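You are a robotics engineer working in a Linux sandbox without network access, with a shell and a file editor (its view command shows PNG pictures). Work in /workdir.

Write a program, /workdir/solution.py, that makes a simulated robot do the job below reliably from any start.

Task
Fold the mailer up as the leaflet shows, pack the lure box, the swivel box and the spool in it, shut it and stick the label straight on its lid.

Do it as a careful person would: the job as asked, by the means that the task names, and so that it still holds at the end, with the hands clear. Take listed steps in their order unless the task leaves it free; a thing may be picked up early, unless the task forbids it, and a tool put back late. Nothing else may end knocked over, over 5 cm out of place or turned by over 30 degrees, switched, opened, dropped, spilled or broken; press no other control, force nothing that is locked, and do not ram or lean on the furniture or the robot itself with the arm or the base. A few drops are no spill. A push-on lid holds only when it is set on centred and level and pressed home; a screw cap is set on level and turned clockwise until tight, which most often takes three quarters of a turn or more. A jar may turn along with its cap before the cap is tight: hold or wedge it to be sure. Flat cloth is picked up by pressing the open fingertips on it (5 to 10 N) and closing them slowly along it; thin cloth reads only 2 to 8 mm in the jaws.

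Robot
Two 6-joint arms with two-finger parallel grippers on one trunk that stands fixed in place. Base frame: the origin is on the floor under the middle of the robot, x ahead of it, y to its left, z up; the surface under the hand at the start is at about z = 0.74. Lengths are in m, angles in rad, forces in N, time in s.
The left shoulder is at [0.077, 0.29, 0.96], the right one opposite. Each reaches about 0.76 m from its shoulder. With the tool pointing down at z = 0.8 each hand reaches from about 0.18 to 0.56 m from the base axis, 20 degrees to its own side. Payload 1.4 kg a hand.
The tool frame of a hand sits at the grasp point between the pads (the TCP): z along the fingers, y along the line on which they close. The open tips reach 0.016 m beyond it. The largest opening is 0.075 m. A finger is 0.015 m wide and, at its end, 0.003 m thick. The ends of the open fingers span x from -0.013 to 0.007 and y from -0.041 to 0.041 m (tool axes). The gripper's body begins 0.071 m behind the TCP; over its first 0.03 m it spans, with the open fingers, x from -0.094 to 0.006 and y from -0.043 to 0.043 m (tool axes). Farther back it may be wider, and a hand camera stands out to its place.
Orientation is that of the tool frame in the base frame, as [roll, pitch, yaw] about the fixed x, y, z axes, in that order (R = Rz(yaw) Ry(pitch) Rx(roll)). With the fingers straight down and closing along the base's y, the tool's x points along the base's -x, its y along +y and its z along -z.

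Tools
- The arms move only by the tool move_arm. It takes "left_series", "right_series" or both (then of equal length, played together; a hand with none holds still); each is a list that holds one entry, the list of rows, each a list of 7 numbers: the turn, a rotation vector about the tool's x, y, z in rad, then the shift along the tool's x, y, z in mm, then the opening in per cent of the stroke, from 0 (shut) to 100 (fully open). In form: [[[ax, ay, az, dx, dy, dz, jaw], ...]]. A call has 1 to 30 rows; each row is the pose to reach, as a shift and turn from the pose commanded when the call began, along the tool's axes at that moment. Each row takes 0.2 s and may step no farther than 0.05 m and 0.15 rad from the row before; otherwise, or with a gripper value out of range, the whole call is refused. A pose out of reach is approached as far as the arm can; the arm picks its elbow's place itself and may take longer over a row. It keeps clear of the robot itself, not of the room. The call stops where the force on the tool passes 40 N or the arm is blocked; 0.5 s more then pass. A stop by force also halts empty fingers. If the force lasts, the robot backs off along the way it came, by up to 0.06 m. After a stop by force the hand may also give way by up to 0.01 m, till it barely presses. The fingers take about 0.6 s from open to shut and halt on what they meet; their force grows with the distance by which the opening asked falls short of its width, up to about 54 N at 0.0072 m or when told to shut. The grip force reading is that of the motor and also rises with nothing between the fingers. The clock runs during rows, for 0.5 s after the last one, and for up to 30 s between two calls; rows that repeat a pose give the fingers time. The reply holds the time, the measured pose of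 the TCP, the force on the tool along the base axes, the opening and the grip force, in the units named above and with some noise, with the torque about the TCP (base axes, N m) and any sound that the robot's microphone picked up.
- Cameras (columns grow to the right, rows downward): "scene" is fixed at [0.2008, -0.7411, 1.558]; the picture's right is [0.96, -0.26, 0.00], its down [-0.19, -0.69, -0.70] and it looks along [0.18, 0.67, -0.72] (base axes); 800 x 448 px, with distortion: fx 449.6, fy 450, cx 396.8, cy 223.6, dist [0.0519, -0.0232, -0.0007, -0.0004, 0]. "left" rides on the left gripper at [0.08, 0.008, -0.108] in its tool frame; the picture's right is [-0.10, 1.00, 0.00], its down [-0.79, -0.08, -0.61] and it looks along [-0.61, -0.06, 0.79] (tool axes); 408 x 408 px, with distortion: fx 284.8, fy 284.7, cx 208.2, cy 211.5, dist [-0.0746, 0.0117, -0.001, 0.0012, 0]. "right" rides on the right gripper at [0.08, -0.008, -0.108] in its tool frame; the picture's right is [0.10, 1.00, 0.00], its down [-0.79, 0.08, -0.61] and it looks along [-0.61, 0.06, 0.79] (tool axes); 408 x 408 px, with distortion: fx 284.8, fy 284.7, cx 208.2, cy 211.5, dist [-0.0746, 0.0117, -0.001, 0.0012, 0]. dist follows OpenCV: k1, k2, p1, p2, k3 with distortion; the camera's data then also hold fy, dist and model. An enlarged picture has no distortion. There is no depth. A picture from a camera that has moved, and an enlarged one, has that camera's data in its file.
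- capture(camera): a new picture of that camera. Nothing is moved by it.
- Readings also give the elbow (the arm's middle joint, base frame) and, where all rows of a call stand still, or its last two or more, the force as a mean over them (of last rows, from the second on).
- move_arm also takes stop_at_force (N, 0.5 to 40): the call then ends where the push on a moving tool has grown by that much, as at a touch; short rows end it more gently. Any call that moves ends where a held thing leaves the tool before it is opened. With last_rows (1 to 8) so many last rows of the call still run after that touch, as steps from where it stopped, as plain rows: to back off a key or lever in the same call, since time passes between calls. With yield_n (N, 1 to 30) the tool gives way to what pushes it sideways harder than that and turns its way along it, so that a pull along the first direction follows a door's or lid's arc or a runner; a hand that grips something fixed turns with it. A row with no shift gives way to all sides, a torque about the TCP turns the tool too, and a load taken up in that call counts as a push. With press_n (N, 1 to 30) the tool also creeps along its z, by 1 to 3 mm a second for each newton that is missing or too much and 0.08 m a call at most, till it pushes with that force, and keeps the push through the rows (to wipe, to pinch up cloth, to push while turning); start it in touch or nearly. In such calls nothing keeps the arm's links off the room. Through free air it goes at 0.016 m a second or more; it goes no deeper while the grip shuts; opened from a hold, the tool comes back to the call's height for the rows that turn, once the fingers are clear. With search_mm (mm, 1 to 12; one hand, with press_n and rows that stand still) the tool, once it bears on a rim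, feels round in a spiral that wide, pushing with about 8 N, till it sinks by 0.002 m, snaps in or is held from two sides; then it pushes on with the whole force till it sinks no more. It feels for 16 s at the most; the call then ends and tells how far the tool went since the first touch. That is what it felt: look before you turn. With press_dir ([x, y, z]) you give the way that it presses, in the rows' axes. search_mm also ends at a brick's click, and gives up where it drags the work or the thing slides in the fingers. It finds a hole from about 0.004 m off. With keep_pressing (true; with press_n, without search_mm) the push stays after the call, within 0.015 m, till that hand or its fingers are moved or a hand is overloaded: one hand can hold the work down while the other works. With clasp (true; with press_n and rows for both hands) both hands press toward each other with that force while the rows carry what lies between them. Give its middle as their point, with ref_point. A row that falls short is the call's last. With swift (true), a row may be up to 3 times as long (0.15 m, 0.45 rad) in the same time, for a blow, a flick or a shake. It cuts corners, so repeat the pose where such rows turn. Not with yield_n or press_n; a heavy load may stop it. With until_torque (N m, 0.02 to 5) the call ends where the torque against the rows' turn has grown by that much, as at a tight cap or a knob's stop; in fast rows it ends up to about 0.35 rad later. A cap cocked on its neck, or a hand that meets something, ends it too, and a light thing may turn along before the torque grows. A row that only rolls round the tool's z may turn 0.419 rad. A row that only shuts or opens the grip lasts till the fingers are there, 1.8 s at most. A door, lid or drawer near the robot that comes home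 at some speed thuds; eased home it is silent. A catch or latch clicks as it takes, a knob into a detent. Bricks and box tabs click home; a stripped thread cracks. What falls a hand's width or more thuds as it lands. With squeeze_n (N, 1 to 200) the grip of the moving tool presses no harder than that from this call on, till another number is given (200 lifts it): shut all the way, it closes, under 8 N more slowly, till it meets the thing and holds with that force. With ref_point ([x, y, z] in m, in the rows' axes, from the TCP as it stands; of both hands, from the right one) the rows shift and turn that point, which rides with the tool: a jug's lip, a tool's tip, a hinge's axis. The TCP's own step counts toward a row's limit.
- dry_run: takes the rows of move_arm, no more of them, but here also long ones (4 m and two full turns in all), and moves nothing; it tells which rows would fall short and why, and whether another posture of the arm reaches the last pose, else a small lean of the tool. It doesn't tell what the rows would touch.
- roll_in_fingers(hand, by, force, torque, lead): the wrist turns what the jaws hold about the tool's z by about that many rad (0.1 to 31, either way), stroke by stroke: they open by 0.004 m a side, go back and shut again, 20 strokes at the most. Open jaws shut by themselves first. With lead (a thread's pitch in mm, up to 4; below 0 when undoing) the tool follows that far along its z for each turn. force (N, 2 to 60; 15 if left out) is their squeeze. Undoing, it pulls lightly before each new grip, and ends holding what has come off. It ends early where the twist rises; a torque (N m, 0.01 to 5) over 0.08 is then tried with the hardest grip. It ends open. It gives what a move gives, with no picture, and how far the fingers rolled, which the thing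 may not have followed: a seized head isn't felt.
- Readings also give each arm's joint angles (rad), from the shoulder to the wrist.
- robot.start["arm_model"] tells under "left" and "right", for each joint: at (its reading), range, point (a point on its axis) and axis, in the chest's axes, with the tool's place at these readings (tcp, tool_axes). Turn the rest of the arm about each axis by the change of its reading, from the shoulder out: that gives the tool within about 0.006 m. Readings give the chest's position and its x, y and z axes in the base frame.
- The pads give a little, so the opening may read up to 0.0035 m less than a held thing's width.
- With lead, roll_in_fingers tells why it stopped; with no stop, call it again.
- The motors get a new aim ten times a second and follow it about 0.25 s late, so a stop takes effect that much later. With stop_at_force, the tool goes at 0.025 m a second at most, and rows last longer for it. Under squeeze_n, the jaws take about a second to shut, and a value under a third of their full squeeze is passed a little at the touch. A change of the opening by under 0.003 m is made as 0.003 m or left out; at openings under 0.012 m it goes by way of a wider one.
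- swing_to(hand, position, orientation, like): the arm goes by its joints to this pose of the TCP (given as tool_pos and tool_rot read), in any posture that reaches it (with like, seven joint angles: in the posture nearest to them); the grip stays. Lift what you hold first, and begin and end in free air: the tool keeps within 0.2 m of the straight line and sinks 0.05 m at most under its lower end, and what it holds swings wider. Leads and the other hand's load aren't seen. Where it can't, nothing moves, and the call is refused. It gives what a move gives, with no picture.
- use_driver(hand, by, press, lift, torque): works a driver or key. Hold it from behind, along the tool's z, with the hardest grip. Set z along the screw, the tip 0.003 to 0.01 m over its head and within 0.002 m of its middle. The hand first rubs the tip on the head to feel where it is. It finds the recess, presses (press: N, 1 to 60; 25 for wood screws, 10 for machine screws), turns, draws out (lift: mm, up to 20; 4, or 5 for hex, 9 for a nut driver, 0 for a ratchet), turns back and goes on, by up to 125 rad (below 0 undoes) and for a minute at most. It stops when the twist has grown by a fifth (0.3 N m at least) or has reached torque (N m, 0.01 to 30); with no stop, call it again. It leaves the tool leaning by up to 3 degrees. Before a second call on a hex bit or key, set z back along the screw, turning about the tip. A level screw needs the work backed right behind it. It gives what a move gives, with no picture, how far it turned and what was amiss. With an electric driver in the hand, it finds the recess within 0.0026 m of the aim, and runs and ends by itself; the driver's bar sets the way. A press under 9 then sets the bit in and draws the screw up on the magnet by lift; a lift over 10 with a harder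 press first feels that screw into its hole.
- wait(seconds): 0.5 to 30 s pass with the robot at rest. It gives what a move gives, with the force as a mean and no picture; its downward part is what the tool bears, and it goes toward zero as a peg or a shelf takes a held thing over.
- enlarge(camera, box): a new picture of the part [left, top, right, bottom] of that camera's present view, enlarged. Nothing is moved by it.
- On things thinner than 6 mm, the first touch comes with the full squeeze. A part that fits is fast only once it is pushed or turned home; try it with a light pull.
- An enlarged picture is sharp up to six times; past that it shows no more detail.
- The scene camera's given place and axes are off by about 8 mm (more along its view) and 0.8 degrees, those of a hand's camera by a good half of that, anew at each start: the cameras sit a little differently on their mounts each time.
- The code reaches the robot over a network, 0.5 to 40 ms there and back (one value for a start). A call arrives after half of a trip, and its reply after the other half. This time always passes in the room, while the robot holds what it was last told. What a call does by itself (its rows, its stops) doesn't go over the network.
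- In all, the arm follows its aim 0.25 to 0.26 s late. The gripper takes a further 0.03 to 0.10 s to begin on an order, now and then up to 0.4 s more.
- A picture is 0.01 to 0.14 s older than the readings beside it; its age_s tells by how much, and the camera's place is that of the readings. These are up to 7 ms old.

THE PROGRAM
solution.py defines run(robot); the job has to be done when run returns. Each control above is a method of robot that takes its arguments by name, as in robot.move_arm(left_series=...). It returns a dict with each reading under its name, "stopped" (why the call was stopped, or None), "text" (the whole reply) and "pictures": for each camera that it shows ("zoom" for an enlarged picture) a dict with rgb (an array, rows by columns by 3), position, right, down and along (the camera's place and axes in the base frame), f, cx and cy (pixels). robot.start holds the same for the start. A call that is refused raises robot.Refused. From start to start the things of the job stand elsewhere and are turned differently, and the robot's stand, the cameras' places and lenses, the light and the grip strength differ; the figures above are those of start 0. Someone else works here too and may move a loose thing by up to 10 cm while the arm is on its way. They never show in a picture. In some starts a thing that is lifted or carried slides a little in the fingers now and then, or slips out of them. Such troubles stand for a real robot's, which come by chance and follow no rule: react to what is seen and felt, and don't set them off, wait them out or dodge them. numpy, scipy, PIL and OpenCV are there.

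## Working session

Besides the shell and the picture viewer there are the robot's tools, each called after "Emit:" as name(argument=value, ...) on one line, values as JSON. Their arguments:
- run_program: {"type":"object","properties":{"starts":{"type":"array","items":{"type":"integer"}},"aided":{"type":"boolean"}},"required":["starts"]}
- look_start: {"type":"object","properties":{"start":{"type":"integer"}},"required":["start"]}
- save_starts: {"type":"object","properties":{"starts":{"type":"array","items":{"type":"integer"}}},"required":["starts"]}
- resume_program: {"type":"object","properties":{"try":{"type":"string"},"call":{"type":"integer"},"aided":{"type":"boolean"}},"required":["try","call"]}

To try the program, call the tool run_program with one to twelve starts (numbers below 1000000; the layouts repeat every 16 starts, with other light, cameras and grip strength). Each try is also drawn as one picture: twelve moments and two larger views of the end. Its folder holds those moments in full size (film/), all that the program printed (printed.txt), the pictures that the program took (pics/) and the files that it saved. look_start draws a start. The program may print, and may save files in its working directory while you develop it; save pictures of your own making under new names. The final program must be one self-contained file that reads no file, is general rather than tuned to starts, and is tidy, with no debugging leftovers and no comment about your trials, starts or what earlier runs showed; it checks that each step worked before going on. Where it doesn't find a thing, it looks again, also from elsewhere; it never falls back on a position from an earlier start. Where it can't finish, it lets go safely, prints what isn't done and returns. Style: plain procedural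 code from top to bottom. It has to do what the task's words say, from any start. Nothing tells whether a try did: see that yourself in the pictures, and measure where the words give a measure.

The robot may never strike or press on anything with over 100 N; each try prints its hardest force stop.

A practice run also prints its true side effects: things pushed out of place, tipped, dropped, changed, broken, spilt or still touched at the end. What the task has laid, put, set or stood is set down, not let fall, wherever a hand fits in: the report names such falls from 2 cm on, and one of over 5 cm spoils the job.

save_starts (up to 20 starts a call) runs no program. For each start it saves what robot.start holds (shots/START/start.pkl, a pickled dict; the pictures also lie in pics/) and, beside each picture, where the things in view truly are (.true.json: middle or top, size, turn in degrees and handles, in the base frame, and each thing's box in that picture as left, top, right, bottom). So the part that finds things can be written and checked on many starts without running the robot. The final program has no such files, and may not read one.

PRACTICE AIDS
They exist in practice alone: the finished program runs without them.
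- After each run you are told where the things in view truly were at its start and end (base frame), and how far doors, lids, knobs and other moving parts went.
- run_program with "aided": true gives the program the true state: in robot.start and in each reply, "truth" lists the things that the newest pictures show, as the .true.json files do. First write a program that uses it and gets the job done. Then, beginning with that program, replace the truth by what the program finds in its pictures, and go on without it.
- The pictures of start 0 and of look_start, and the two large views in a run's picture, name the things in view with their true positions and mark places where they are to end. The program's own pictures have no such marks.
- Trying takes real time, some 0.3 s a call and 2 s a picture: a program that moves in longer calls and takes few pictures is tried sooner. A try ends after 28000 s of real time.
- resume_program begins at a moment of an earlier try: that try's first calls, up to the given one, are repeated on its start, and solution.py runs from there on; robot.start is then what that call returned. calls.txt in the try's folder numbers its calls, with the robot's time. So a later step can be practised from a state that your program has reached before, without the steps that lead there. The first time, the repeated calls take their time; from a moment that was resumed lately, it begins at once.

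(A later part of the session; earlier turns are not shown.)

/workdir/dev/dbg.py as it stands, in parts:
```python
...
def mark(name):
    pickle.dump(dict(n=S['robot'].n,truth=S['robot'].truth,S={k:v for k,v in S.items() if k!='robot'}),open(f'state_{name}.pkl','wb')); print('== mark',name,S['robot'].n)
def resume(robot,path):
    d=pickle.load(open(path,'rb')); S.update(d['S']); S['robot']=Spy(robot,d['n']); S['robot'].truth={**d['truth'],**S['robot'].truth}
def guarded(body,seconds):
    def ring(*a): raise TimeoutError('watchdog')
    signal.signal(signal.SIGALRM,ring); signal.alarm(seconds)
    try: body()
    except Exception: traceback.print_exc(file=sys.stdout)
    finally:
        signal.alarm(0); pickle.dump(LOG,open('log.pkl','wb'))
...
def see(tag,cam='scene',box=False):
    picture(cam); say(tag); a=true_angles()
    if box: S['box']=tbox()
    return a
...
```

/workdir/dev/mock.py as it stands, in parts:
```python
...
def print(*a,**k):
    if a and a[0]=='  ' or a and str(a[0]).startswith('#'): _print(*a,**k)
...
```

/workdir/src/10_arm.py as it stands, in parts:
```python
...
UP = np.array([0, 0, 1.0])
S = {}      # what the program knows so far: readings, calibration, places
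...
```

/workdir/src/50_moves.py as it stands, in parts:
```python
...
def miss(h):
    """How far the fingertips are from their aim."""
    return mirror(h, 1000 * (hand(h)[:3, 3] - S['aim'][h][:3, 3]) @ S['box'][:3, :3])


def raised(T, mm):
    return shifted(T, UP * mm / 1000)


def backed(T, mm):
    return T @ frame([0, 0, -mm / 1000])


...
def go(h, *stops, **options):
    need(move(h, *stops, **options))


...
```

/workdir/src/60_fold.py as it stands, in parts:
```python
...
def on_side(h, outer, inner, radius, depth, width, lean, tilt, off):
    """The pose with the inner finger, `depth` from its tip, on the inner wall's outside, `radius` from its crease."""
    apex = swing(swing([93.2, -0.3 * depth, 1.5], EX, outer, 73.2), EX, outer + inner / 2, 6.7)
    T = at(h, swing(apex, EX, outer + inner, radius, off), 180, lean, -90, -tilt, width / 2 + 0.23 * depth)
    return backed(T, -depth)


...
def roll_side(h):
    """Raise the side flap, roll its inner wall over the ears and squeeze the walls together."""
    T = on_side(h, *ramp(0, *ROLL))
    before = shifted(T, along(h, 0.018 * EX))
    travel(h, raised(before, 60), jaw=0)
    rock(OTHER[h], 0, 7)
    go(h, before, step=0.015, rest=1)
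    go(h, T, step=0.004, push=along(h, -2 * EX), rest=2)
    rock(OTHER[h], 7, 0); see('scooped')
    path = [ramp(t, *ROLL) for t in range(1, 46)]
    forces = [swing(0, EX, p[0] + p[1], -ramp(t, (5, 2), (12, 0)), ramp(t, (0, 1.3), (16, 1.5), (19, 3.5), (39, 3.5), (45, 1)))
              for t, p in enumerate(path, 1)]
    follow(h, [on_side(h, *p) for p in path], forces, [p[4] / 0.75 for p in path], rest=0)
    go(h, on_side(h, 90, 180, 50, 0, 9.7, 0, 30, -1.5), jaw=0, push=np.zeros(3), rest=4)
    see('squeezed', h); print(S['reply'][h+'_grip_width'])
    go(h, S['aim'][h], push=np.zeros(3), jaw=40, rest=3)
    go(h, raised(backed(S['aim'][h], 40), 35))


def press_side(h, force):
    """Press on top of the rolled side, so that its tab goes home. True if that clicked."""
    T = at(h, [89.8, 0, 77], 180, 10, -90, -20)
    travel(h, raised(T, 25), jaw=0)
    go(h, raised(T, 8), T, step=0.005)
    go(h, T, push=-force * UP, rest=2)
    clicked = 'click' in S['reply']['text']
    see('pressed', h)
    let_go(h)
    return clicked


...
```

```bash
cd /workdir && cat src/50_moves.py src/40_model.py dev/dbg.py dev/e25.py
```

```text
# ---------------------------------------------------------------- moves in the mailer's frame (mm, degrees, N)
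# A move is written for the right hand on the mailer's right side, and mirrored for the left hand.

EX, EY = np.array([1.0, 0, 0]), np.array([0, 1.0, 0])


def mirror(h, v):
    return np.asarray(v, float) * [-SIDE[h], 1, 1]


def at(h, p, heading, lean, roll=0, tilt=0, finger=0):
    """Like pointing(); tilt leans the fingers on to the left of the heading.
    The point that comes to p lies `finger` mm from the middle, along the line on which they close."""
    s = -SIDE[h]
    heading, lean, tilt, roll = np.radians([90 + s * (heading - 90), lean, s * tilt, s * roll])
    R = turn(2, heading) @ turn(1, -lean) @ turn(0, tilt) @ turn(2, roll) @ np.diag([-1.0, 1, -1])
    return S['box'] @ frame(mirror(h, p) / 1000, R) @ frame([0, -s * finger / 1000, 0])


def along(h, force):
    return mirror(h, force) @ S['box'][:3, :3].T


def miss(h):
    """How far the fingertips are from their aim."""
    return mirror(h, 1000 * (hand(h)[:3, 3] - S['aim'][h][:3, 3]) @ S['box'][:3, :3])


def raised(T, mm):
    return shifted(T, UP * mm / 1000)


def backed(T, mm):
    return T @ frame([0, 0, -mm / 1000])


def ramp(t, *knots):
    """Straight lines through the knots (t, value, value, ...)."""
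    knots = np.array(knots, float)
    return np.squeeze([np.interp(t, knots[:, 0], column) for column in knots[:, 1:].T])


def swing(hinge, out, angle, radius, off=0, inward=UP):
    """A point of a flap that lies along `out` when flat: `radius` from its hinge, `off` to its inner side."""
    c, s = np.cos(np.radians(angle)), np.sin(np.radians(angle))
    return np.asarray(hinge) + (radius * c - off * s) * out + (radius * s + off * c) * inward


def need(done, what='a move was cut short'):
    if not done:
        raise Failed(what)


def go(h, *stops, **options):
    need(move(h, *stops, **options))


def follow(h, poses, forces=None, jaw=None, rest=1, **options):
    need(play({h: list(poses) + [poses[-1]] * rest}, None if jaw is None else {h: jaw},
              None if forces is None else {h: along(h, forces)}, **options))


def travel(h, *stops, jaw=None):
    """Go through free air, from stop to stop."""
    follow(h, [T for A, B in zip((S['aim'][h],) + stops, stops) for T in arc(h, A, B)], jaw=jaw, rest=0)


def aside(h):
    """Out of the other hand's way, above the mailer's flaps."""
    x, y = S['box'][:2, 3]
    return pointing([x - 0.07, y + 0.26 * SIDE[h], 0.9], -12 * SIDE[h], 5)


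def hold(h, T, force=18):
    """Come down with shut fingers and keep pressing."""
    go(h, raised(T, 25), raised(T, 6), T, jaw=0)
    go(h, T, push=-force * UP, rest=2)


def let_go(h, mm=30):
    go(h, S['aim'][h], push=np.zeros(3), rest=1)
    go(h, raised(S['aim'][h], mm))


def stand_aside(h):
    let_go(h, 45)
    travel(h, aside(h))


def peel(h, pose, out, radius, top, lift, bear, jaw):
    """Raise a flat flap: a finger bears on its edge, low down, and carries it up by friction."""
    beyond = shifted(pose(0), along(h, 0.009 * out))
    travel(h, raised(beyond, 45), jaw=jaw)
    go(h, raised(beyond, 8), rest=1)
    go(h, raised(beyond, -3), step=0.003, rest=1)
    felt = (miss(h)[2] - 3) * UP
    go(h, raised(beyond, felt[2]), push=-3 * UP)
    go(h, raised(pose(0), felt[2]), step=0.002, push=along(h, -bear * out - 3 * UP), rest=2)
    felt = along(h, felt + (miss(h) @ out) * out) / 1000
    print('  bears', miss(h), felt*1000)
    angles = np.r_[0, 1, 3, 6, np.arange(10, top + 0.1, 5)]
    follow(h, [shifted(pose(a), felt) for a in angles],
           [swing(0, out, a, -ramp(a, (20, bear), (50, 0.6 * bear)), ramp(a, (0, -3), (1, 0), (14, lift))) for a in angles])
    print('  top', miss(h))
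    return miss(h) @ swing(0, out, top, -1) < 10.5


# ---------------------------------------------------------------- the mailer as hinged panels
# Sides are -1 (the mailer's left) and 1. A crease is (parent panel, distance from the origin, outward direction).

CREASES = {'front': ('floor', 0.0475, (0, -1, 0)), 'back': ('floor', 0.0475, (0, 1, 0)),
           'lid': ('back', 0.1205, (0, 1, 0)), 'tuck': ('lid', 0.2124, (0, 1, 0))}
for s in (-1, 1):
    CREASES.update({('front ear', s): ('front', 0.0898, (s, 0, 0)), ('back ear', s): ('back', 0.0898, (s, 0, 0)),
                    ('outer', s): ('floor', 0.0932, (s, 0, 0)), ('top', s): (('outer', s), 0.1664, (s, 0, 0)),
                    ('inner', s): (('top', s), 0.1731, (s, 0, 0)), ('wing', s): ('lid', 0.082, (s, 0, 0))})


def panel(name, angles):
    """The move that takes a panel from the flat blank to its place at these crease angles (degrees)."""
    if name == 'floor':
        return np.eye(4)
    parent, distance, outward = CREASES[name]
    pivot = distance * np.array(outward) + [0, 0, CARD / 2]
    R = cv2.Rodrigues(np.cross(outward, UP) * np.radians(angles.get(name, 0)))[0]
    return panel(parent, angles) @ frame(pivot - R @ pivot, R)

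# ======================= development only
import signal, pickle, time, os, sys, json, traceback
np.set_printoptions(precision=1, suppress=True, linewidth=170)
LOG=[]
class Spy:
    def __init__(s, robot, n=0): s.r=robot; s.start=robot.start; s.Refused=robot.Refused; s.n=n; s.truth={}; s.eat(robot.start)
    def eat(s,r):
        s.fresh=set()
        for t in r.get('truth',[]): s.truth[t['name']]=t; s.fresh.add(t['name'])
    def __getattr__(s,name):
        def f(**k):
            r=getattr(s.r,name)(**k); s.n+=1; s.eat(r)
            LOG.append(dict(n=s.n,name=name,args={a:b for a,b in k.items() if 'series' not in a},r={a:b for a,b in r.items() if a!='pictures'},order={h:S['order'][h].copy() for h in HANDS},aim={h:S['aim'][h].copy() for h in HANDS},pics=r.get('pictures')))
            odd=[x for x in r['text'].split('\n') if 'reach' in x or 'sound' in x or 'heard' in x]
            if r.get('stopped') or odd: print('  !',s.n,r.get('stopped'),odd)
            return r
        return f
SHORT={'front wall':'F','back wall':'B','lid':'Lid','tuck flap':'Tuck'}
for a,b in (('left','l'),('right','r')):
    SHORT.update({a+' front ear':b+'fe',a+' back ear':b+'be',a+' outer wall':b+'O',a+' wall top':b+'T',a+' inner wall':b+'I',a+' lid wing':b+'W'})
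def true_box():
    m=S['robot'].truth['mailer']; return flat(*m['centre'][:2],np.radians(m['yaw']))
def say(tag):
    R=S['robot']; m=R.truth.get('mailer')
    s=' '.join(f"{v}{'' if 'mailer '+k in R.fresh else '~'}={R.truth['mailer '+k]['now']:.0f}" for k,v in SHORT.items() if 'mailer '+k in R.truth and abs(R.truth['mailer '+k]['now'])>0.7)
    print(f"[{R.n}] {tag}:",(f"M({m['centre'][0]*1000:.0f},{m['centre'][1]*1000:.0f},{m['centre'][2]*1000:.0f},y{m['yaw']:.0f},t{m['tilt']})" if m else ''),s)
def lag(h): 
    M=S.get('box',np.eye(4)); return (M[:3,:3].T@(hand(h)[:3,3]-S['aim'][h][:3,3])*1000).round(1)
def snap(name,r=0.17,c=None):
    if 'sc' not in S: S['sc']=picture('scene')
    p=S['sc']; c=S['box'][:3,3]+[0,0,0.04] if c is None else c; u=project(p,c); w=r*p['f']/np.linalg.norm(c-p['T'][:3,3])
    z=picture('scene',[max(0,u[0]-w*1.5),max(0,u[1]-w*.85),min(799,u[0]+w*1.5),min(447,u[1]+w*.85)])
    cv2.imwrite(f"s{S['robot'].n:03d}_{name}.png",z['rgb'][...,::-1]); return z
def mark(name):
    pickle.dump(dict(n=S['robot'].n,truth=S['robot'].truth,S={k:v for k,v in S.items() if k!='robot'}),open(f'state_{name}.pkl','wb')); print('== mark',name,S['robot'].n)
def resume(robot,path):
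    d=pickle.load(open(path,'rb')); S.update(d['S']); S['robot']=Spy(robot,d['n']); S['robot'].truth={**d['truth'],**S['robot'].truth}
def guarded(body,seconds):
    def ring(*a): raise TimeoutError('watchdog')
    signal.signal(signal.SIGALRM,ring); signal.alarm(seconds)
    try: body()
    except Exception: traceback.print_exc(file=sys.stdout)
    finally:
        signal.alarm(0); pickle.dump(LOG,open('log.pkl','wb'))
def force(h): return (S['box'][:3,:3].T@S['reply'][h+'_contact_force']).round(1)
def start_cal(robot):
    begin(Spy(robot)); M=true_box()
    play({h:arc(h,S['aim'][h],parked(h)) for h in HANDS})
    print('res',calibrate(M),len(S['fits']),S['places'])
    mark('cal')
KEYS={'front':'front wall','back':'back wall','lid':'lid','tuck':'tuck flap'}
for s_,n_ in ((-1,'left'),(1,'right')):
    KEYS.update({('front ear',s_):n_+' front ear',('back ear',s_):n_+' back ear',('outer',s_):n_+' outer wall',('top',s_):n_+' wall top',('inner',s_):n_+' inner wall',('wing',s_):n_+' lid wing'})
def true_angles():
    t=S['robot'].truth; return {k:t['mailer '+v]['now'] for k,v in KEYS.items() if 'mailer '+v in t}
def pt(name,p,a): return put(panel(name,a),np.array(p)/1000)*1000
def dry(paths):
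    ser={}
    for h,p in paths.items():
        st=TO_TIP@inv(forward(h,S['order'][h])); 
        ser[h+'_series']=[[[*map(float,rotvec(D)),*map(float,1000*D[:3,3]),float(S['jaw'][h])] for D in [st@T@inv(TO_TIP) for T in p]]]
    return S['robot'].r.dry_run(**ser)['text']
def two(p,heading,lean,side,roll,off=(0,0,0)):
    """lean toward heading, then lean by side (deg) toward heading+90"""
    R=turn(2,np.radians(heading))@turn(1,-np.radians(lean))@turn(0,np.radians(side))@turn(2,np.radians(roll))@np.diag([-1.0,1,-1])
    return S['box']@frame(np.array(p)/1000,R)@frame(-np.array(off)/1000)
def both(stops,step=0.02,rest=1,**k):
    paths={h:[] for h in stops}; cur={h:S['aim'][h] for h in stops}
    for i in range(len(next(iter(stops.values())))):
        n=max(len(line(cur[h],stops[h][i],step)) for h in stops)
        for h in stops:
            A,B=cur[h],stops[h][i]; v,d=rotvec(inv(A)@B),B[:3,3]-A[:3,3]
            paths[h]+=[frame(A[:3,3]+d*j/n,A[:3,:3]@cv2.Rodrigues(v*j/n)[0]) for j in range(1,n+1)]; cur[h]=B
    return play({h:p+p[-1:]*rest for h,p in paths.items()},**k)
def tbox():
    m=S['robot'].truth['mailer']; return shifted(true_box()@frame([0,0.0475*(np.cos(np.radians(m['tilt']))-1),0]),[-0.0015,-0.0035,0])
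def rebox(): picture('scene'); S['box']=tbox()
def see(tag,cam='scene',box=False):
    picture(cam); say(tag); a=true_angles()
    if box: S['box']=tbox()
    return a
def rel(h,name):
    T=inv(tbox()@panel(name,true_angles()))@hand(h); print('   tip',h[0],'on',name,T[:3,3]*1000,'z',T[:3,2].round(2)*100,'w',S['reply'][h+'_grip_width'])
def run(robot):
    def body():
        resume(robot,'/workdir/runs/043_start0/state_E2.pkl')
        roll_side('left'); print(press_side('left',8)); see('left',box=True); mark('R1')
        hand_over('left'); see('handed',box=True); mark('H2')
        roll_side('right'); B=see('right',box=True)['back']; mark('R2')
        raise_back_wall('right',B); see('up',box=True); mark('U')
        travel('right',aside('right')); print(press_side('right',17)); travel('right',aside('right')); release_front_wall('left'); see('free',box=True); print(press_side('left',17))
        for h in HANDS: travel(h,parked(h))
        see('done',box=True); snap('done'); mark('F')
    guarded(body,1200)
```

```bash
cd /workdir; cat src/20_cam.py src/30_blank.py; cat dev/lg.py dev/mk.sh dev/mont.py
```

```text
# ---------------------------------------------------------------- cameras

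def nominal_mount(s):
    along = unit([-0.6086, -0.0602 * s, 0.7912])
    right = unit(np.cross([-0.7875, -0.0775 * s, -0.6114], along))
    return frame([0.08, 0.0078 * s, -0.1238], np.c_[right, np.cross(along, right), along])


MOUNT = {h: nominal_mount(SIDE[h]) for h in HANDS}
TIP_MARKS = np.array([[0.0064, -0.039, -0.0032], [0.0064, 0.039, -0.0032]])     # open fingertips, as pictured


def place_camera(pic):
    """Give the picture its camera's calibrated pose."""
    h = pic['camera']
    if h == 'scene':
        pic['T'] = pic['given'] @ S['scene']
    else:
        pic['hand'] = forward(h, pic['q'] + S['offset'][h])
        pic['T'] = pic['hand'] @ S['mount'][h]
    return pic


def picture(camera, box=None):
    if box is None:
        pic = S['robot'].capture(camera=camera)['pictures'][camera]
    else:
        pic = S['robot'].enlarge(camera=camera, box=[int(b) for b in box])['pictures']['zoom']
    axes = Rot.from_matrix(np.c_[pic['right'], pic['down'], pic['along']]).as_matrix()
    pic = dict(pic, camera=camera, given=frame(pic['position'], axes))
    if camera != 'scene':
        pic['q'] = joints_for(camera, pic['given'] @ inv(MOUNT[camera])) - PLAY * S['way'][camera]
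    return place_camera(pic)


def project(pic, X, T=None):
    T = pic['T'] if T is None else T
    d = (np.asarray(X) - T[:3, 3]) @ T[:3, :3]
    depth = np.maximum(d[..., 2], 1e-3)
    x, y = d[..., 0] / depth, d[..., 1] / depth
    if 'dist' in pic:
        k1, k2, p1, p2 = pic['dist'][:4]
        r2 = np.minimum(x * x + y * y, 1.5)
        f = 1 + k1 * r2 + k2 * r2 * r2
        x, y = x * f + 2 * p1 * x * y + p2 * (r2 + 2 * x * x), y * f + p1 * (r2 + 2 * y * y) + 2 * p2 * x * y
    return np.stack([pic['cx'] + pic['f'] * x, pic['cy'] + pic.get('fy', pic['f']) * y], -1)


def in_view(pic, uv, border=3):
    rows, cols = pic['rgb'].shape[:2]
    return (uv.min(-1) > border) & (uv[..., 0] < cols - 1 - border) & (uv[..., 1] < rows - 1 - border)


def sample(image, uv):
    uv = np.clip(uv, -9, 9999).astype(np.float32)
    if uv.ndim == 2:
        return sample(image, uv[None])[0]
    return cv2.remap(image, uv[..., 0], uv[..., 1], cv2.INTER_LINEAR, borderMode=cv2.BORDER_REPLICATE)


def find_steps(image, uv, normal, reach):
    """Along each normal, where the image drops most: the places and the drops."""
    s = np.arange(-reach - 1, reach + 1.1, 0.5)
    profile = sample(image, uv[:, None] + s[None, :, None] * normal[:, None])
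    drop = profile[:, :-2] - profile[:, 2:]
    i, k = np.arange(len(uv)), drop[:, 1:-1].argmax(1) + 1
    a, b, c = drop[i, k - 1], drop[i, k], drop[i, k + 1]
    d = s[k + 1] + np.clip(0.25 * (a - c) / np.minimum(a - 2 * b + c, -1e-3), -0.5, 0.5)
    return uv + d[:, None] * normal, np.where((b >= a) & (b >= c), b, 0)


def normals(pic, X, along, outward, T=None):
    """Pixels of edge points and the unit normals there, pointing outward."""
    uv = project(pic, X, T)
    t = project(pic, X + 0.001 * along, T) - uv
    n = np.c_[t[:, 1], -t[:, 0]] / (np.linalg.norm(t, axis=1)[:, None] + 1e-9)
    return uv, n * np.where(np.sum(n * (project(pic, X + 0.001 * outward, T) - uv), 1) < 0, -1, 1)[:, None]


def edge_points(polygon, step, trim=0.002):
    """Points along an anticlockwise polygon at z = 0, with the edges' directions and outward normals."""
    P, D = [], []
    for a, b in zip(polygon, np.roll(polygon, -1, 0)):
        length = np.linalg.norm(b - a)
        if length > 2 * trim + 0.001:
            n = max(1, int((length - 2 * trim) / step))
            P += [a + (b - a) * (trim + (k + 0.5) / n * (length - 2 * trim)) / length for k in range(n)]
            D += [(b - a) / length] * n
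    P, D = np.pad(P, ((0, 0), (0, 1))), np.pad(D, ((0, 0), (0, 1)))
    return P, D, np.cross(D, UP)


# ---------------------------------------------------------------- the flat blank, and calibration on it
# The mailer's frame: origin on the table under the middle of its floor, x to its right, y toward its lid.

CARD = 0.003
HALF_OUTLINE = [
    (0, -109.6), (5.5, -111), (9.6, -115), (11.1, -120.5), (90.3, -120.5), (90.3, -118.7), (108.6, -117.3),
    (133.2, -102.5), (133.2, -55), (129.3, -51), (100, -49), (166.9, -49), (166.9, -44.7), (244.2, -41.7),
    (244.2, -10.5), (247, -8), (247, 8), (244.2, 10.5), (244.2, 41.7), (166.9, 44.7), (166.9, 49), (100, 49),
    (129.3, 51), (133.2, 55), (133.2, 102.5), (108.6, 117.3), (90.3, 118.7), (92.1, 124.6), (102.9, 127.8),
    (113.9, 133.3), (123.4, 139.9), (138.2, 153.7), (146, 163), (146, 183.5), (82.6, 206.3), (82.6, 213.3),
    (77.4, 213.3), (77.4, 258.5), (76.2, 265.3), (72, 272.7), (64, 278.4), (55.7, 280)]
OUTLINE = np.array(HALF_OUTLINE + [(-x, y) for x, y in HALF_OUTLINE[:0:-1]]) / 1000


def blank_edges():
    P, D, N = edge_points(OUTLINE, 0.006)
    slit = (np.abs(P[:, 0]) < 0.137) & (np.abs(np.abs(P[:, 1]) - 0.05) < 0.004) | (
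        np.abs(P[:, 0]) < 0.1) & (np.abs(P[:, 1] - 0.122) < 0.006)
    return P[~slit] + [0, 0, CARD], D[~slit], N[~slit]


BLANK_EDGES = blank_edges()


def tan_of(pic):
    """An image that is high on card and low on the grey table."""
    rgb = pic['rgb'].astype(np.float32)
    return cv2.GaussianBlur(rgb[..., 0] - rgb[..., 2], (0, 0), 0.7)


def fit_blank(pic, M, reaches=(24, 16, 10, 5, 3)):
    """Fit the outline of the blank, guessed at M, in one picture, with the camera free to move.
    Returns the blank's pose as that camera's given pose sees it, and the matched edge points."""
    P, D, N = BLANK_EDGES
    tan, grey = tan_of(pic), pic['rgb'].astype(np.float32).mean(2)
    C = inv(M) @ pic['T']
    for reach in reaches:
        uv, n = normals(pic, P, D, N, C)
        e, drop = find_steps(tan, uv, n, reach)
        ok = in_view(pic, e) & (drop > 5) & (sample(grey, e + 5 * n) > 0.4 * sample(grey, e - 4 * n))
        if ok.sum() < 50:
            return None
        fit = least_squares(lambda v: np.r_[np.sum((project(pic, P[ok], C @ small(v)) - e[ok]) * n[ok], 1), 20 * v],
                            np.zeros(6), loss='cauchy', f_scale=max(0.4, reach / 8), x_scale=[0.01] * 3 + [0.003] * 3,
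                            max_nfev=12)
        C = C @ small(fit.x)
    good = np.flatnonzero(ok)[np.abs(fit.fun[:-6]) < 0.8]
    if len(good) < max(60, 0.7 * ok.sum()):
        return None
    return dict(pic=pic, C=C, P=P[good], e=e[good], n=n[good])


def view_pose(h, target, heading, lean, roll, distance):
    """The hand's pose at which the target shows just above the fingertips."""
    T = pointing([0, 0, 0], heading, lean, roll)
    C = T @ MOUNT[h]
    return shifted(T, target - put(C, distance * unit([0, -0.1, 1])))


def clear_way(h, path, floor):
    hull = np.vstack([put(T, HULL) for T in path])
    return hull[:, 2].min() > floor and hull[:, 0].max() < 0.62 and min(room(h, T) for T in path) > 0.1


def calibration_views(h, M, count):
    """Views of the blank in arm postures that differ as much as they can."""
    target = put(M, [0, 0.04, 0])
    views = [view_pose(h, target, -SIDE[h] * heading, lean, roll, distance)
             for heading in (-20, 20, 60, 100, 140) for lean in (0, 20, 40) for roll in (-120, -80, -40, 0, 40, 80, 120)
             for distance in (0.29, 0.36)]
    views = [T for T in views if clear_way(h, [T], 0.835) and (T @ MOUNT[h])[2, 2] < -0.6
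             and put(T, HULL)[:, 0].min() > 0.2 and SIDE[h] * T[1, 3] > -0.17]
    Q = np.array([joints_for(h, T) for T in views]) * [2, 1.5, 1.5, 1.5, 1.5, 0.6]
    chosen = [int(np.argmin(np.linalg.norm(Q - Q.mean(0), axis=1)))]
    while len(chosen) < min(count, len(views)):
        chosen.append(int(np.argmax(np.linalg.norm(Q[:, None] - Q[chosen], axis=2).min(1))))
    return [views[i] for i in chosen[:1] + sorted(chosen[1:], key=lambda i: Q[i, 5])]


def find_fingertips(pics):
    """The two open fingertips: what stays dark in all of a hand camera's pictures."""
    still = np.percentile([p['rgb'][..., 0] for p in pics], 80, axis=0).astype(np.float32)
    tips = []
    for left in (90, 248):
        patch = cv2.resize(still[140:220, left:left + 80], None, fx=5, fy=5, interpolation=cv2.INTER_CUBIC)
        dark = (patch < np.percentile(patch, [3, 60]).mean()).astype(np.uint8)
        _, labels, stats, _ = cv2.connectedComponentsWithStats(dark)
        v, u = np.nonzero(labels == 1 + stats[1:, 4].argmax())
        end = v < v.min() + 20
        tips.append([(u[end].mean() - 2) / 5 + left, (v[end].mean() - 2) / 5 + 140])
    return np.array(tips)


def solve_calibration():
    """Joint offsets, camera mounts and the blank's places that best explain all the outline fits."""
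    fits, places = S['fits'], S['places']
    aims = {h: joints_for(h, S['aim'][h]) - S['offset'][h] for h in HANDS}
    spread = np.r_[np.tile([0.04] * 6 + [0.008] * 3 + [0.005] * 3, 2), [0.014] * 3 + [0.008, 0.008, 0.015]]

    def unpack(v):
        for k, h in enumerate(HANDS):
            S['offset'][h], S['mount'][h] = v[12 * k:12 * k + 6], MOUNT[h] @ small(v[12 * k + 6:12 * k + 12])
        S['scene'] = small(v[24:30])
        return [flat(*p) for p in v[30:].reshape(-1, 3)]

    def errors(v):
        blanks, out = unpack(v), [v[:30] / spread]
        for f in fits:
            C = inv(blanks[f['place']]) @ place_camera(f['pic'])['T']
            out.append(0.35 * np.sum((project(f['pic'], f['P'][::3], C) - f['e'][::3]) * f['n'][::3], 1))
        for h, (pic, tips) in S['tips'].items():
            out.append(2 * (project(pic, TIP_MARKS, S['mount'][h]) - tips).ravel())
        return np.concatenate(out)

    fit = least_squares(errors, np.r_[S.get('solved', np.zeros(30)), np.ravel(places)], loss='soft_l1',
                        x_scale=0.01, max_nfev=12)
    S['solved'], S['places'] = fit.x[:30], fit.x[30:].reshape(-1, 3).tolist()
    S['box'] = unpack(fit.x)[-1]
    for h in HANDS:
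        S['aim'][h] = forward(h, aims[h] + S['offset'][h])
    return np.median(np.abs(fit.fun)) / 0.35


def calibrate(M):
    S.update(fits=[], tips={}, places=[[M[0, 3], M[1, 3], yaw_of(M)]])
    for h in HANDS:
        pics = []
        for T in calibration_views(h, M, 8):
            path = arc(h, S['aim'][h], T)
            if clear_way(h, path, 0.825) and play({h: path + [T]}):
                pics.append(picture(h))
                fit = fit_blank(pics[-1], M)
                if fit:
                    S['fits'].append(dict(fit, place=0))
        S['tips'][h] = (pics[0], find_fingertips(pics))
        play({h: arc(h, S['aim'][h], parked(h))})
    fit = fit_blank(picture('scene'), M, (12, 8, 4, 2))
    if fit:
        S['fits'].append(dict(fit, place=0))
    return solve_calibration()

import pickle,sys
exec(open('/workdir/dev/chk.py').read())
def load(run,state):
    global L
    L={e['n']:e for e in pickle.load(open(f'/workdir/runs/{run}/log.pkl','rb'))}
    d=pickle.load(open(f'/workdir/runs/{state}','rb')); S.update(d['S'])
def show(h,ns):
    for n in ns:
        e=L[n]; M=S['box']
        if h+'_tool_pos' in e['r']:
            S['reply']=e['r']; print(n,e['name'],'at',(inv(M)@hand(h))[:3,3]*1000,'aim',(inv(M)@e['aim'][h])[:3,3]*1000,'w',e['r'][h+'_grip_width'],'F',M[:3,:3].T@e['r'][h+'_contact_force'],end=' ')
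        else: print(n,e['name'],end=' ')
        T={t['name']:t for t in e['r'].get('truth',[])}
        print((put(inv(M),T['mailer']['centre'])*1000,T['mailer']['yaw']) if 'mailer' in T else '',' '.join(f"{v}={T['mailer '+k]['now']:.0f}" for k,v in SHORT.items() if 'mailer '+k in T and abs(T['mailer '+k]['now'])>1.5))
#!/bin/bash
cd /workdir; cat src/[1-8]*.py dev/dbg.py "$@" > solution.py; python3 -m pyflakes solution.py 2>/dev/null | grep -v "imported but\|redefinition" ; python3 -c "import ast;ast.parse(open('solution.py').read())"; date
import sys, cv2, numpy as np, glob, os
def mont(files, out, cols=4, w=None):
    ims=[cv2.imread(f) if isinstance(f,str) else f for f in files]
    if w: ims=[cv2.resize(i,(w,int(i.shape[0]*w/i.shape[1])),interpolation=cv2.INTER_AREA if i.shape[1]>w else cv2.INTER_CUBIC) for i in ims]
    H=max(i.shape[0] for i in ims); W=max(i.shape[1] for i in ims)
    rows=(len(ims)+cols-1)//cols
    o=np.zeros((rows*H,cols*W,3),np.uint8)
    for k,i in enumerate(ims):
        y,x=k//cols*H,k%cols*W
        o[y:y+i.shape[0],x:x+i.shape[1]]=i
        if isinstance(files[k],str): cv2.putText(o,os.path.basename(files[k])[:-4],(x+3,y+14),0,0.5,(0,255,255),1)
    cv2.imwrite(out,o)
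if __name__=='__main__':
    mont(sys.argv[4:],sys.argv[1],int(sys.argv[2]),int(sys.argv[3]) or None)
```

```bash
cd /workdir && ls runs/044_start0 runs/044_start0/pics | head -80; cat runs/044_start0/printed.txt; cat dev/chk.py
```

```text
runs/044_start0:
calls.txt
film
film.png
log.pkl
pics
printed.txt
s195_done.png
solution.py
state_F.pkl
state_H2.pkl
state_R1.pkl
state_R2.pkl
state_U.pkl

runs/044_start0/pics:
159_scene.json
159_scene.png
165_scene.json
165_scene.png
169_left.json
169_left.png
176_left.json
176_left.png
179_scene.json
179_scene.png
189_scene.json
189_scene.png
195_scene.json
195_scene.png
199_right.json
199_right.png
202_scene.json
202_scene.png
206_scene.json
206_scene.png
209_scene.json
209_scene.png
214_right.json
214_right.png
222_scene.json
222_scene.png
226_left.json
226_left.png
231_scene.json
231_scene.png
232_scene.json
232_scene.png
233_zoom.json
233_zoom.png
[130] scooped: M(441,2,741,y-89,t0) F=90 B=28 lfe=90 lbe=63 lO=9 lT=6 lI=5 rfe=91 rbe=66
[134] squeezed: M(441,3,741,y-89,t0) F=90 B=28 lfe=89 lbe=89 lO=90 lT=69 lI=111 rfe=91 rbe=66
0.0085
[140] pressed: M(441,3,741,y-89,t0) F=90 B=28 lfe=88 lbe=63 lO=48 lT=52 lI=67 rfe=91 rbe=66
False
[143] left: M(441,3,741,y-89,t0) F=90 B=28 lfe=88 lbe=63 lO=48 lT=48 lI=62 rfe=91 rbe=66
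== mark R1 143
[152] handed: M(441,3,741,y-89,t0) F=90 B=28 lfe=88 lbe=63 lO=42 lT=48 lI=62 rfe=91 rbe=66
== mark H2 152
[158] scooped: M(445,11,741,y-89,t0) F=89 B=28 lfe=88 lbe=63 lO=42 lT=48 lI=62 rfe~=91 rbe~=66 rO=9 rT=6 rI=6
[162] squeezed: M(446,10,742,y-88,t0) F=89 B~=28 lfe=88 lbe~=63 lO=42 lT=48 lI=62 rfe=89 rbe=89 rO=90 rT=72 rI=108
0.0086
[165] right: M(446,10,741,y-88,t0) F=89 B=28 lfe=88 lbe=63 lO=42 lT=48 lI=62 rfe=89 rbe=89 rO=90 rT=75 rI=104
== mark R2 165
[169] back top: M(444,9,743,y-89,t2) F=91 B=85 Lid=10 Tuck=-4 lfe=88 lbe=71 lO=26 lT=48 lI=62 rfe~=89 rbe~=89 rO~=90 rT=76 rI~=104
[ 6.8 23.7  6. ]
[172] up: M(444,8,741,y-89,t0) F=89 B=37 Lid~=3 lfe=88 lbe=63 lO=39 lT=48 lI=62 rfe=89 rbe~=89 rO~=90 rT~=77 rI=103
== mark U 172
  ! 176 None ['heard: click']
[177] pressed: M(444,8,741,y-89,t0) F=89 B~=37 Lid~=3 lfe=88 lbe~=63 lO=39 lT=48 lI=62 rfe=89 rbe=89 rO=90 rT=95 rI=84
True
[184] free: M(406,24,770,y-88,t36) F=89 B~=36 Lid~=3 lfe=88 lbe=63 lO=40 lT=48 lI=62 rfe=89 rbe~=89 rO=90 rT=95 rI=85
[188] pressed: M(414,21,765,y-93,t29) F=90 B=36 Lid~=3 lfe=88 lbe=62 lO=40 lT~=48 lI~=62 lW=2 rfe=89 rbe~=89 rO=90 rT=95 rI=85
False
[193] done: M(415,19,765,y-93,t29) F~=90 B~=36 lfe=88 lbe=62 lO=40 lT=48 lI=62 lW~=2 rfe=89 rbe~=89 rO=90 rT=95 rI=85
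== mark F 195
# offline clearance tool: exec after src files
import glob
for f_ in sorted(glob.glob('/workdir/src/[1-8]*.py')): exec(open(f_).read())
exec(open('/workdir/dev/dbg.py').read())
from scipy.spatial import ConvexHull
S['offset']={h:np.zeros(6) for h in HANDS}
S['box']=flat(0.42,0.02,-np.pi/2)
def rect(x0,x1,y0,y1): return [(x0,y0),(x1,y0),(x1,y1),(x0,y1)]
POLY={'floor':rect(-93.2,93.2,-47.5,47.5),'front':rect(-89.8,89.8,-120.5,-47.5),'back':rect(-89.8,89.8,47.5,120.5),'lid':rect(-82,82,120.5,212.4),
 'tuck':[(-77.4,212.4),(77.4,212.4),(77.4,262),(60,280),(-60,280),(-77.4,262)]}
ear=[(89.8,51),(133.2,53),(133.2,102.5),(108.6,117.3),(89.8,118.7)]
for s in (-1,1):
    for n,p in (('back ear',ear),('front ear',[(x,-y) for x,y in ear]),('outer',rect(93.2,166.4,-49,49)),('top',rect(166.4,173.1,-44.7,44.7)),('inner',[(173.1,-44.7),(244.2,-41.7),(244.2,41.7),(173.1,44.7)]),
      ('wing',[(82,122),(92.1,124.6),(113.9,133.3),(138.2,153.7),(146,163),(146,183.5),(82,206.3)])): POLY[(n,s)]=[(s*x,y) for x,y in p]
def _pts(p):
    p=np.array(p,float); e=[a+(b-a)*t for a,b in zip(p,np.roll(p,-1,0)) for t in np.arange(0,1,2/np.linalg.norm(b-a))]
    g=np.mgrid[p[:,0].min():p[:,0].max():4,p[:,1].min():p[:,1].max():4].reshape(2,-1).T; E=ConvexHull(p).equations
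    return np.c_[(q:=np.vstack([e,g[(g@E[:,:2].T+E[:,2]).max(1)<0]])),np.full(len(q),1.5)]/1000
PTS={k:_pts(p) for k,p in POLY.items()}
def box_(x0,x1,y0,y1,z0,z1): return [(x,y,z) for x in(x0,x1) for y in(y0,y1) for z in(z0,z1)]
def parts(jaw):
    w=jaw*.375; P={}
    for s in(-1,1):
        P['f%+d'%s]=[(x,s*(w+t),z) for z,x0,th in((0,-6,2.5),(-29,-39,6.5)) for x in(x0,6) for t in(0,th)]
        P['F%+d'%s]=[(x,s*(w+t),z) for z,x0,th in((-29,-39,6.5),(-76,-94,22),(-87,-94,22)) for x in(x0,6) for t in(0,th)]
    P['body']=box_(-96,7,-44,44,-126,-87); P['motor']=box_(-80,-8,-36,36,-215,-126); P['cam']=box_(58,103,-25,25,-150,-112); P['brk']=box_(0,70,-18,18,-145,-122)
    return {k:np.array(v)/1000 for k,v in P.items()}
_E={}
def eqs(jaw):
    j=round(jaw)
    if j not in _E: _E[j]={k:(v,np.unique(ConvexHull(v).equations.round(6),axis=0)) for k,v in parts(j).items()}
    return _E[j]
def nm(k): return k if isinstance(k,str) else k[0].replace(' ','_')+'%+d'%k[1]
def gaps(T,jaw,ang,lim=8,M=None):
    M=S['box'] if M is None else M; out={}
    for k,p in PTS.items():
        q=put(inv(T)@M@panel(k,ang),p)
        d={n:(q@E[:,:3].T+E[:,3]).max(1).min()*1000-1.5 for n,(v,E) in eqs(jaw).items()}; n=min(d,key=d.get)
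        if d[n]<lim: out[nm(k)]=f'{n}:{d[n]:.0f}'
    return out
def check(h,T,jaw,ang,tag='',lim=8,other=None,M=None):
    q=joints_for(h,T); m=np.minimum(q-LIMITS[:,0],LIMITS[:,1]-q); V={k:put(T,v[0]) for k,v in eqs(jaw).items()}
    hi=np.vstack([v for k,v in V.items() if k[0]!='f']); al=np.vstack(list(V.values())); mid=al[np.abs(al[:,1])<0.42]
    s=f'{tag} {h[0]} room {np.degrees(m.min()):.0f}(j{m.argmin()+1}) z{(hi[:,2].min()-TABLE)*1000:.0f} x{mid[:,0].min()*1000 if len(mid) else 999:.0f}'
    if other is not None: s+=' apart %.0f'%(apart_(h,T,other)*1000)
    print(s,' '.join(f'{k}={v}' for k,v in gaps(T,jaw,ang,lim,M).items()))
SPH=[(np.array(w),g) for w,g in [([[0.0, -50.1, 16.1, 22.0, 170.0], [0.0, 133.2, -31.2, 81.8, 50.0], [0.0, 190.4, 41.4, 82.9, 15.9], [0.0, 258.8, 2.4, 58.9, 42.9], [1.0, -4.2, -8.6, -6.3, 42.4], [1.0, 40.1, 1.8, 14.1, 40.9], [1.0, 78.9, -1.2, 81.2, 27.9], [2.0, -8.4, -21.7, 47.3, 12.9], [2.0, 31.7, 73.7, 2.8, 0.4], [3.0, -41.0, 55.4, -95.4, 10.8], [3.0, -72.7, -19.3, -87.5, 31.6], [3.0, 81.8, 24.9, -141.5, 26.2], [3.0, -82.6, 35.4, -107.2, 17.3], [3.0, -19.2, 3.3, -75.7, 31.9], [3.0, -13.0, -25.6, -14.3, 30.2]], 0.04454690396200822), ([[0.0, -38.1, 11.2, 23.7, 163.2], [0.0, 145.5, -34.3, 82.8, 44.5], [0.0, 186.5, 29.8, 85.6, 21.7], [0.0, 246.1, -18.2, 54.4, 35.5], [1.0, 36.1, 14.9, 2.6, 29.0], [1.0, 109.6, -17.3, -6.0, 13.2], [1.0, 36.4, -5.3, 37.4, 35.3], [2.0, 3.9, -1.9, 78.2, 29.3], [2.0, 38.6, 64.6, 15.5, -4.7], [3.0, -83.3, 35.0, -106.8, 17.4], [3.0, -80.5, -17.5, -93.3, 23.5], [3.0, 94.3, 20.0, -143.2, 20.7], [3.0, -47.2, -14.7, -64.4, 33.9], [3.0, -23.2, 14.2, -87.7, 29.8], [3.0, 11.8, -27.2, -1.9, 23.6]], 0.04193580981540673)]]
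def links(h,T):
    q=joints_for(h,T); s=SIDE[h]; R=turn(2,-s*q[0]); p=np.array([0.06,0.3*s,0.96])+R@[0.02,0,0]; out=[]
    for a,l in ((q[1],[0,0,0.264]),(q[2]-np.pi/2,[0.245,0,0.06]),(q[3],[0.074,0,0])):
        R=R@turn(1,a); out.append(frame(p,R)); p=p+R@l
    return np.array(out[1:]+[frame(p,R@turn(2,s*(q[4]-np.pi/2))),T])
def apart_(h,A,B,why=False):
    La,Lb=links(h,A),links(OTHER[h],B); r=[]
    for w,g in SPH:
        own=w[:,0].astype(int); f=lambda L:np.einsum('kij,kj->ki',L[own,:3,:3],w[:,1:4]/1000)+L[own,:3,3]
        d=np.linalg.norm(f(La)[:,None]-f(Lb)[None],axis=2)-(w[:,4,None]+w[:,4])/1000+g*((own[:,None]==3)&(own==3)); r.append((d.min(),np.unravel_index(d.argmin(),d.shape)))
    return [(round(d*1000),int(i),int(j)) for d,(i,j) in r] if why else min(d for d,_ in r)
def ordered(h,T,F):
    q=joints_for(h,T); return forward(h,q+sag(h,q,np.array(F,float)))
PLACES=((0.41,0.05),(0.46,-0.03),(0.46,0.06))
def search(h,tips,states,others=(),jaw=0,ignore=(),heads=range(0,360,15),leans=(0,10,20,30,40,50,58),rolls=range(-180,180,30),top=6,push=18):
    """states: list of (angles, move of the blank); others: poses of other hand in mailer frame"""
    out=[]; B=S['box']; S['box']=np.eye(4); Ms=[flat(x,y,-np.pi/2) for x,y in PLACES]
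    V0=np.vstack([v[0] for k,v in eqs(jaw).items() if k[0]!='f'])
    for p in tips:
      for hd in heads:
        for lean in leans:
          for roll in rolls:
            T=at(h,p,hd,lean,roll); V=put(T,V0)
            if V[:,2].min()<0.012 or put(Ms[0],V)[:,0].min()<0.19: continue
            r=np.degrees(min(room(h,M@T) for M in Ms))
            if r<8: continue
            a=min([apart_(h,ordered(h,M@T,[0,0,-push]),M@O)*1000 for O in others for M in Ms]+[99])
            if a<-5: continue
            g=min([float(v.split(':')[1]) for ang,M in states for k,v in gaps(T,jaw,ang,20,M).items() if k not in ignore]+[20])
            out.append((min(g,r*0.8,a),g,round(r),round(a),tuple(p),hd,lean,roll))
    S['box']=B
    for o in sorted(out,reverse=True)[:top]: print('  score %.0f gap %.0f room %d apart %d'%o[:4],*o[4:])
def trace(h,steps,other=None,ignore=(),lim=8,places=None):
    """steps() -> list of (tag,T,jaw,angles); other() -> pose"""
    rows={}
    for i,(x,y) in enumerate(places or PLACES):
        S['box']=flat(x,y,-np.pi/2)
        for tag,T,jaw,ang in steps():
            q=joints_for(h,T); m=np.degrees(np.minimum(q-LIMITS[:,0],LIMITS[:,1]-q)); r=rows.setdefault(tag,dict(room=(99,0),apart=99,x=999))
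            r['room']=min(r['room'],(round(m.min()),int(m.argmin())+1)); V={k:put(T,v[0]) for k,v in eqs(jaw).items()}; r['x']=min(r['x'],round(np.vstack(list(V.values()))[:,0].min()*1000))
            if other: r['apart']=min(r['apart'],round(1000*apart_(h,T,other())))
            if i==0:
                r['z']=round((np.vstack([v for k,v in V.items() if k[0]!='f'])[:,2].min()-TABLE)*1000); r['g']=' '.join(f'{k}={v}' for k,v in gaps(T,jaw,ang,lim).items() if not k.startswith(tuple(ignore) or '#')); r['q']=np.degrees(q).round().astype(int)
                if other:
                    O=other(); P=np.vstack([a+(b-a)*t for v,_ in eqs(0).values() for a in v for b in v for t in (0,.25,.5)]); P=put(inv(T)@O,P)
                    d=min((P@E[:,:3].T+E[:,3]).max(1).min() for _,E in eqs(jaw).values())*1000
                    if d<25: r['g']+=' HAND:%.0f'%d
    for tag,r in rows.items(): print(f"{tag} room{r['room']} ap{r['apart']} x{r['x']} z{r['z']} q{r['q'][3:]} {r['g']}")
PLACES=((0.40,0.04),(0.45,0.04),(0.43,0.0))
```

View /workdir/v/leaf.png

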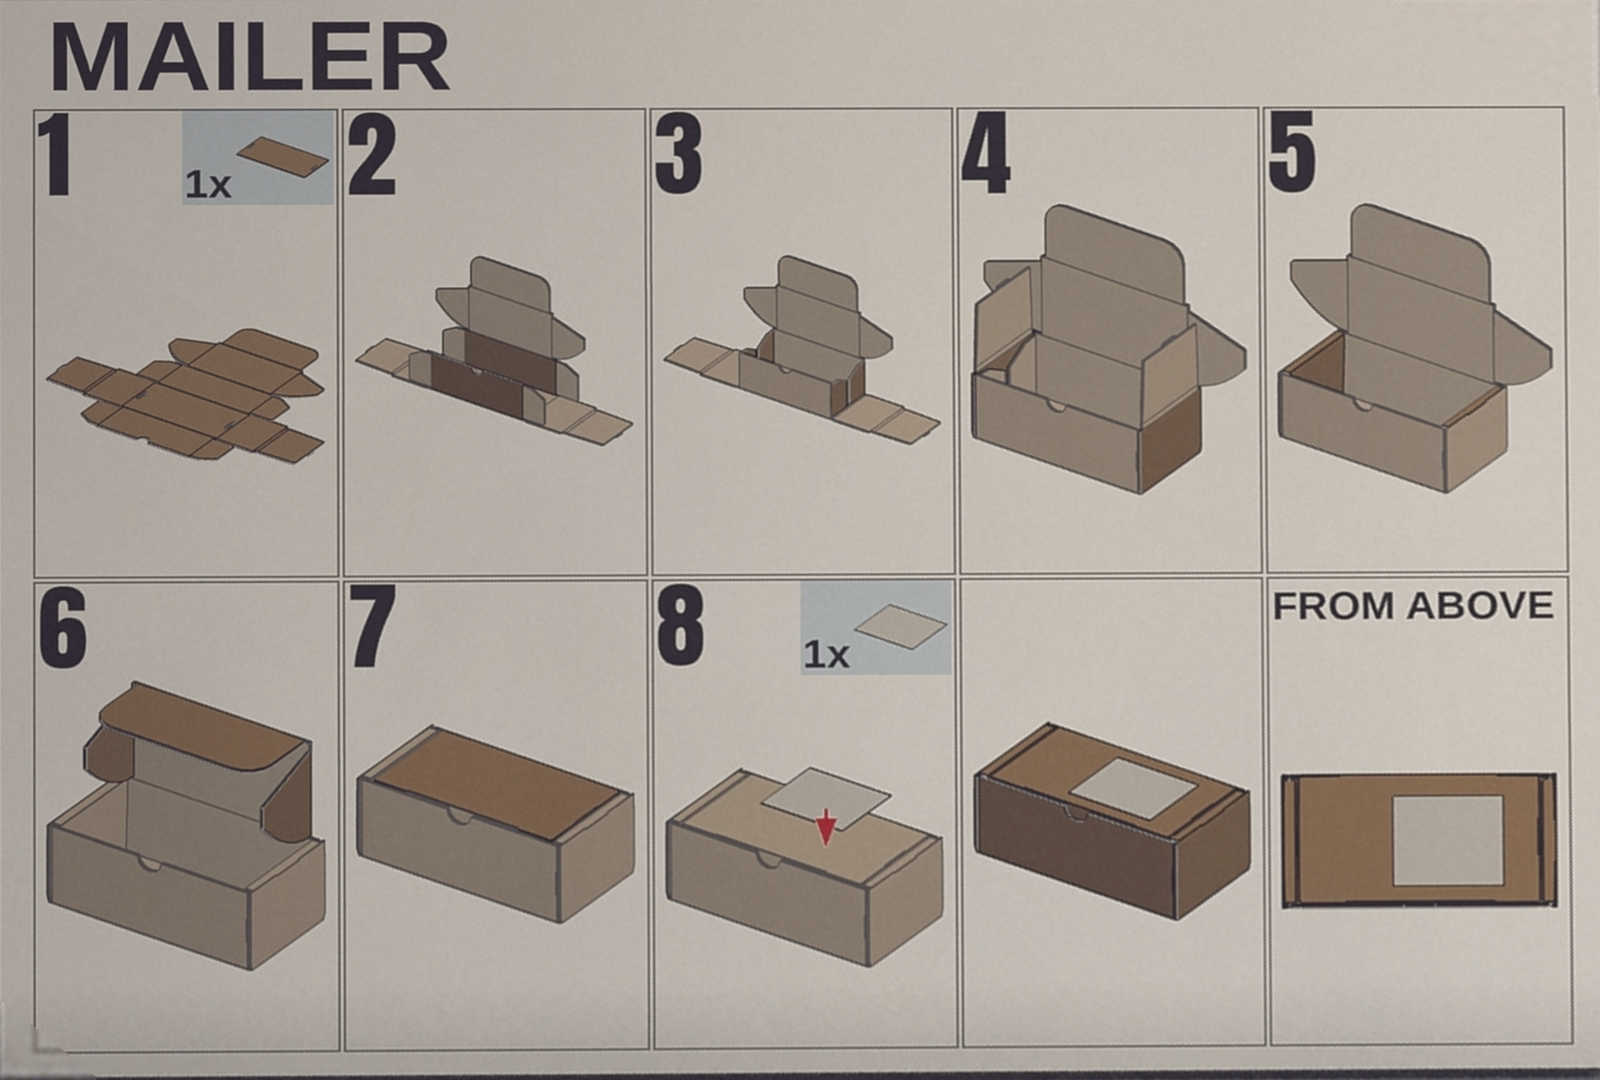

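```bash
cd /workdir && python3 - <<'E'
import re
s=open('src/60_fold.py').read()
a=s.index("    go(h, on_side(h, 90, 180, 50, 0, 9.7, 0, 30, -1.5), jaw=0")
b=s.index("def press_side")
s=s[:a]+'''    mark('rolled'+h)
    T = on_side(h, 90, 180, 50, 0, 9.7, 0, 30, -1.5)
    go(h, T, jaw=0, push=np.zeros(3), rest=5, squeeze_n=8)
    see('squeezed', h); print(S['reply'][h+'_grip_width'],S['reply'][h+'_grip_force'],miss(h))
    for f in (8,14,20):
        go(h, T, push=-f*UP, rest=2); see('drag %d'%f, h); print(S['reply'][h+'_grip_width'],S['reply'][h+'_grip_force'],miss(h))
    go(h, T, push=np.zeros(3), rest=1)
    go(h, S['aim'][h], jaw=40, rest=3, squeeze_n=200); see('open',h)
    go(h, raised(backed(S['aim'][h], 40), 35))


'''+s[b:]
open('src/60_fold.py','w').write(s)
E
cat > dev/e26.py <<'E'
def run(robot):
    def body():
        resume(robot,'/workdir/runs/043_start0/state_E2.pkl')
        roll_side('left'); see('left',box=True); mark('R1')
    guarded(body,600)
E
dev/mk.sh dev/e26.py
```

```text
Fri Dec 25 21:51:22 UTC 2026
```

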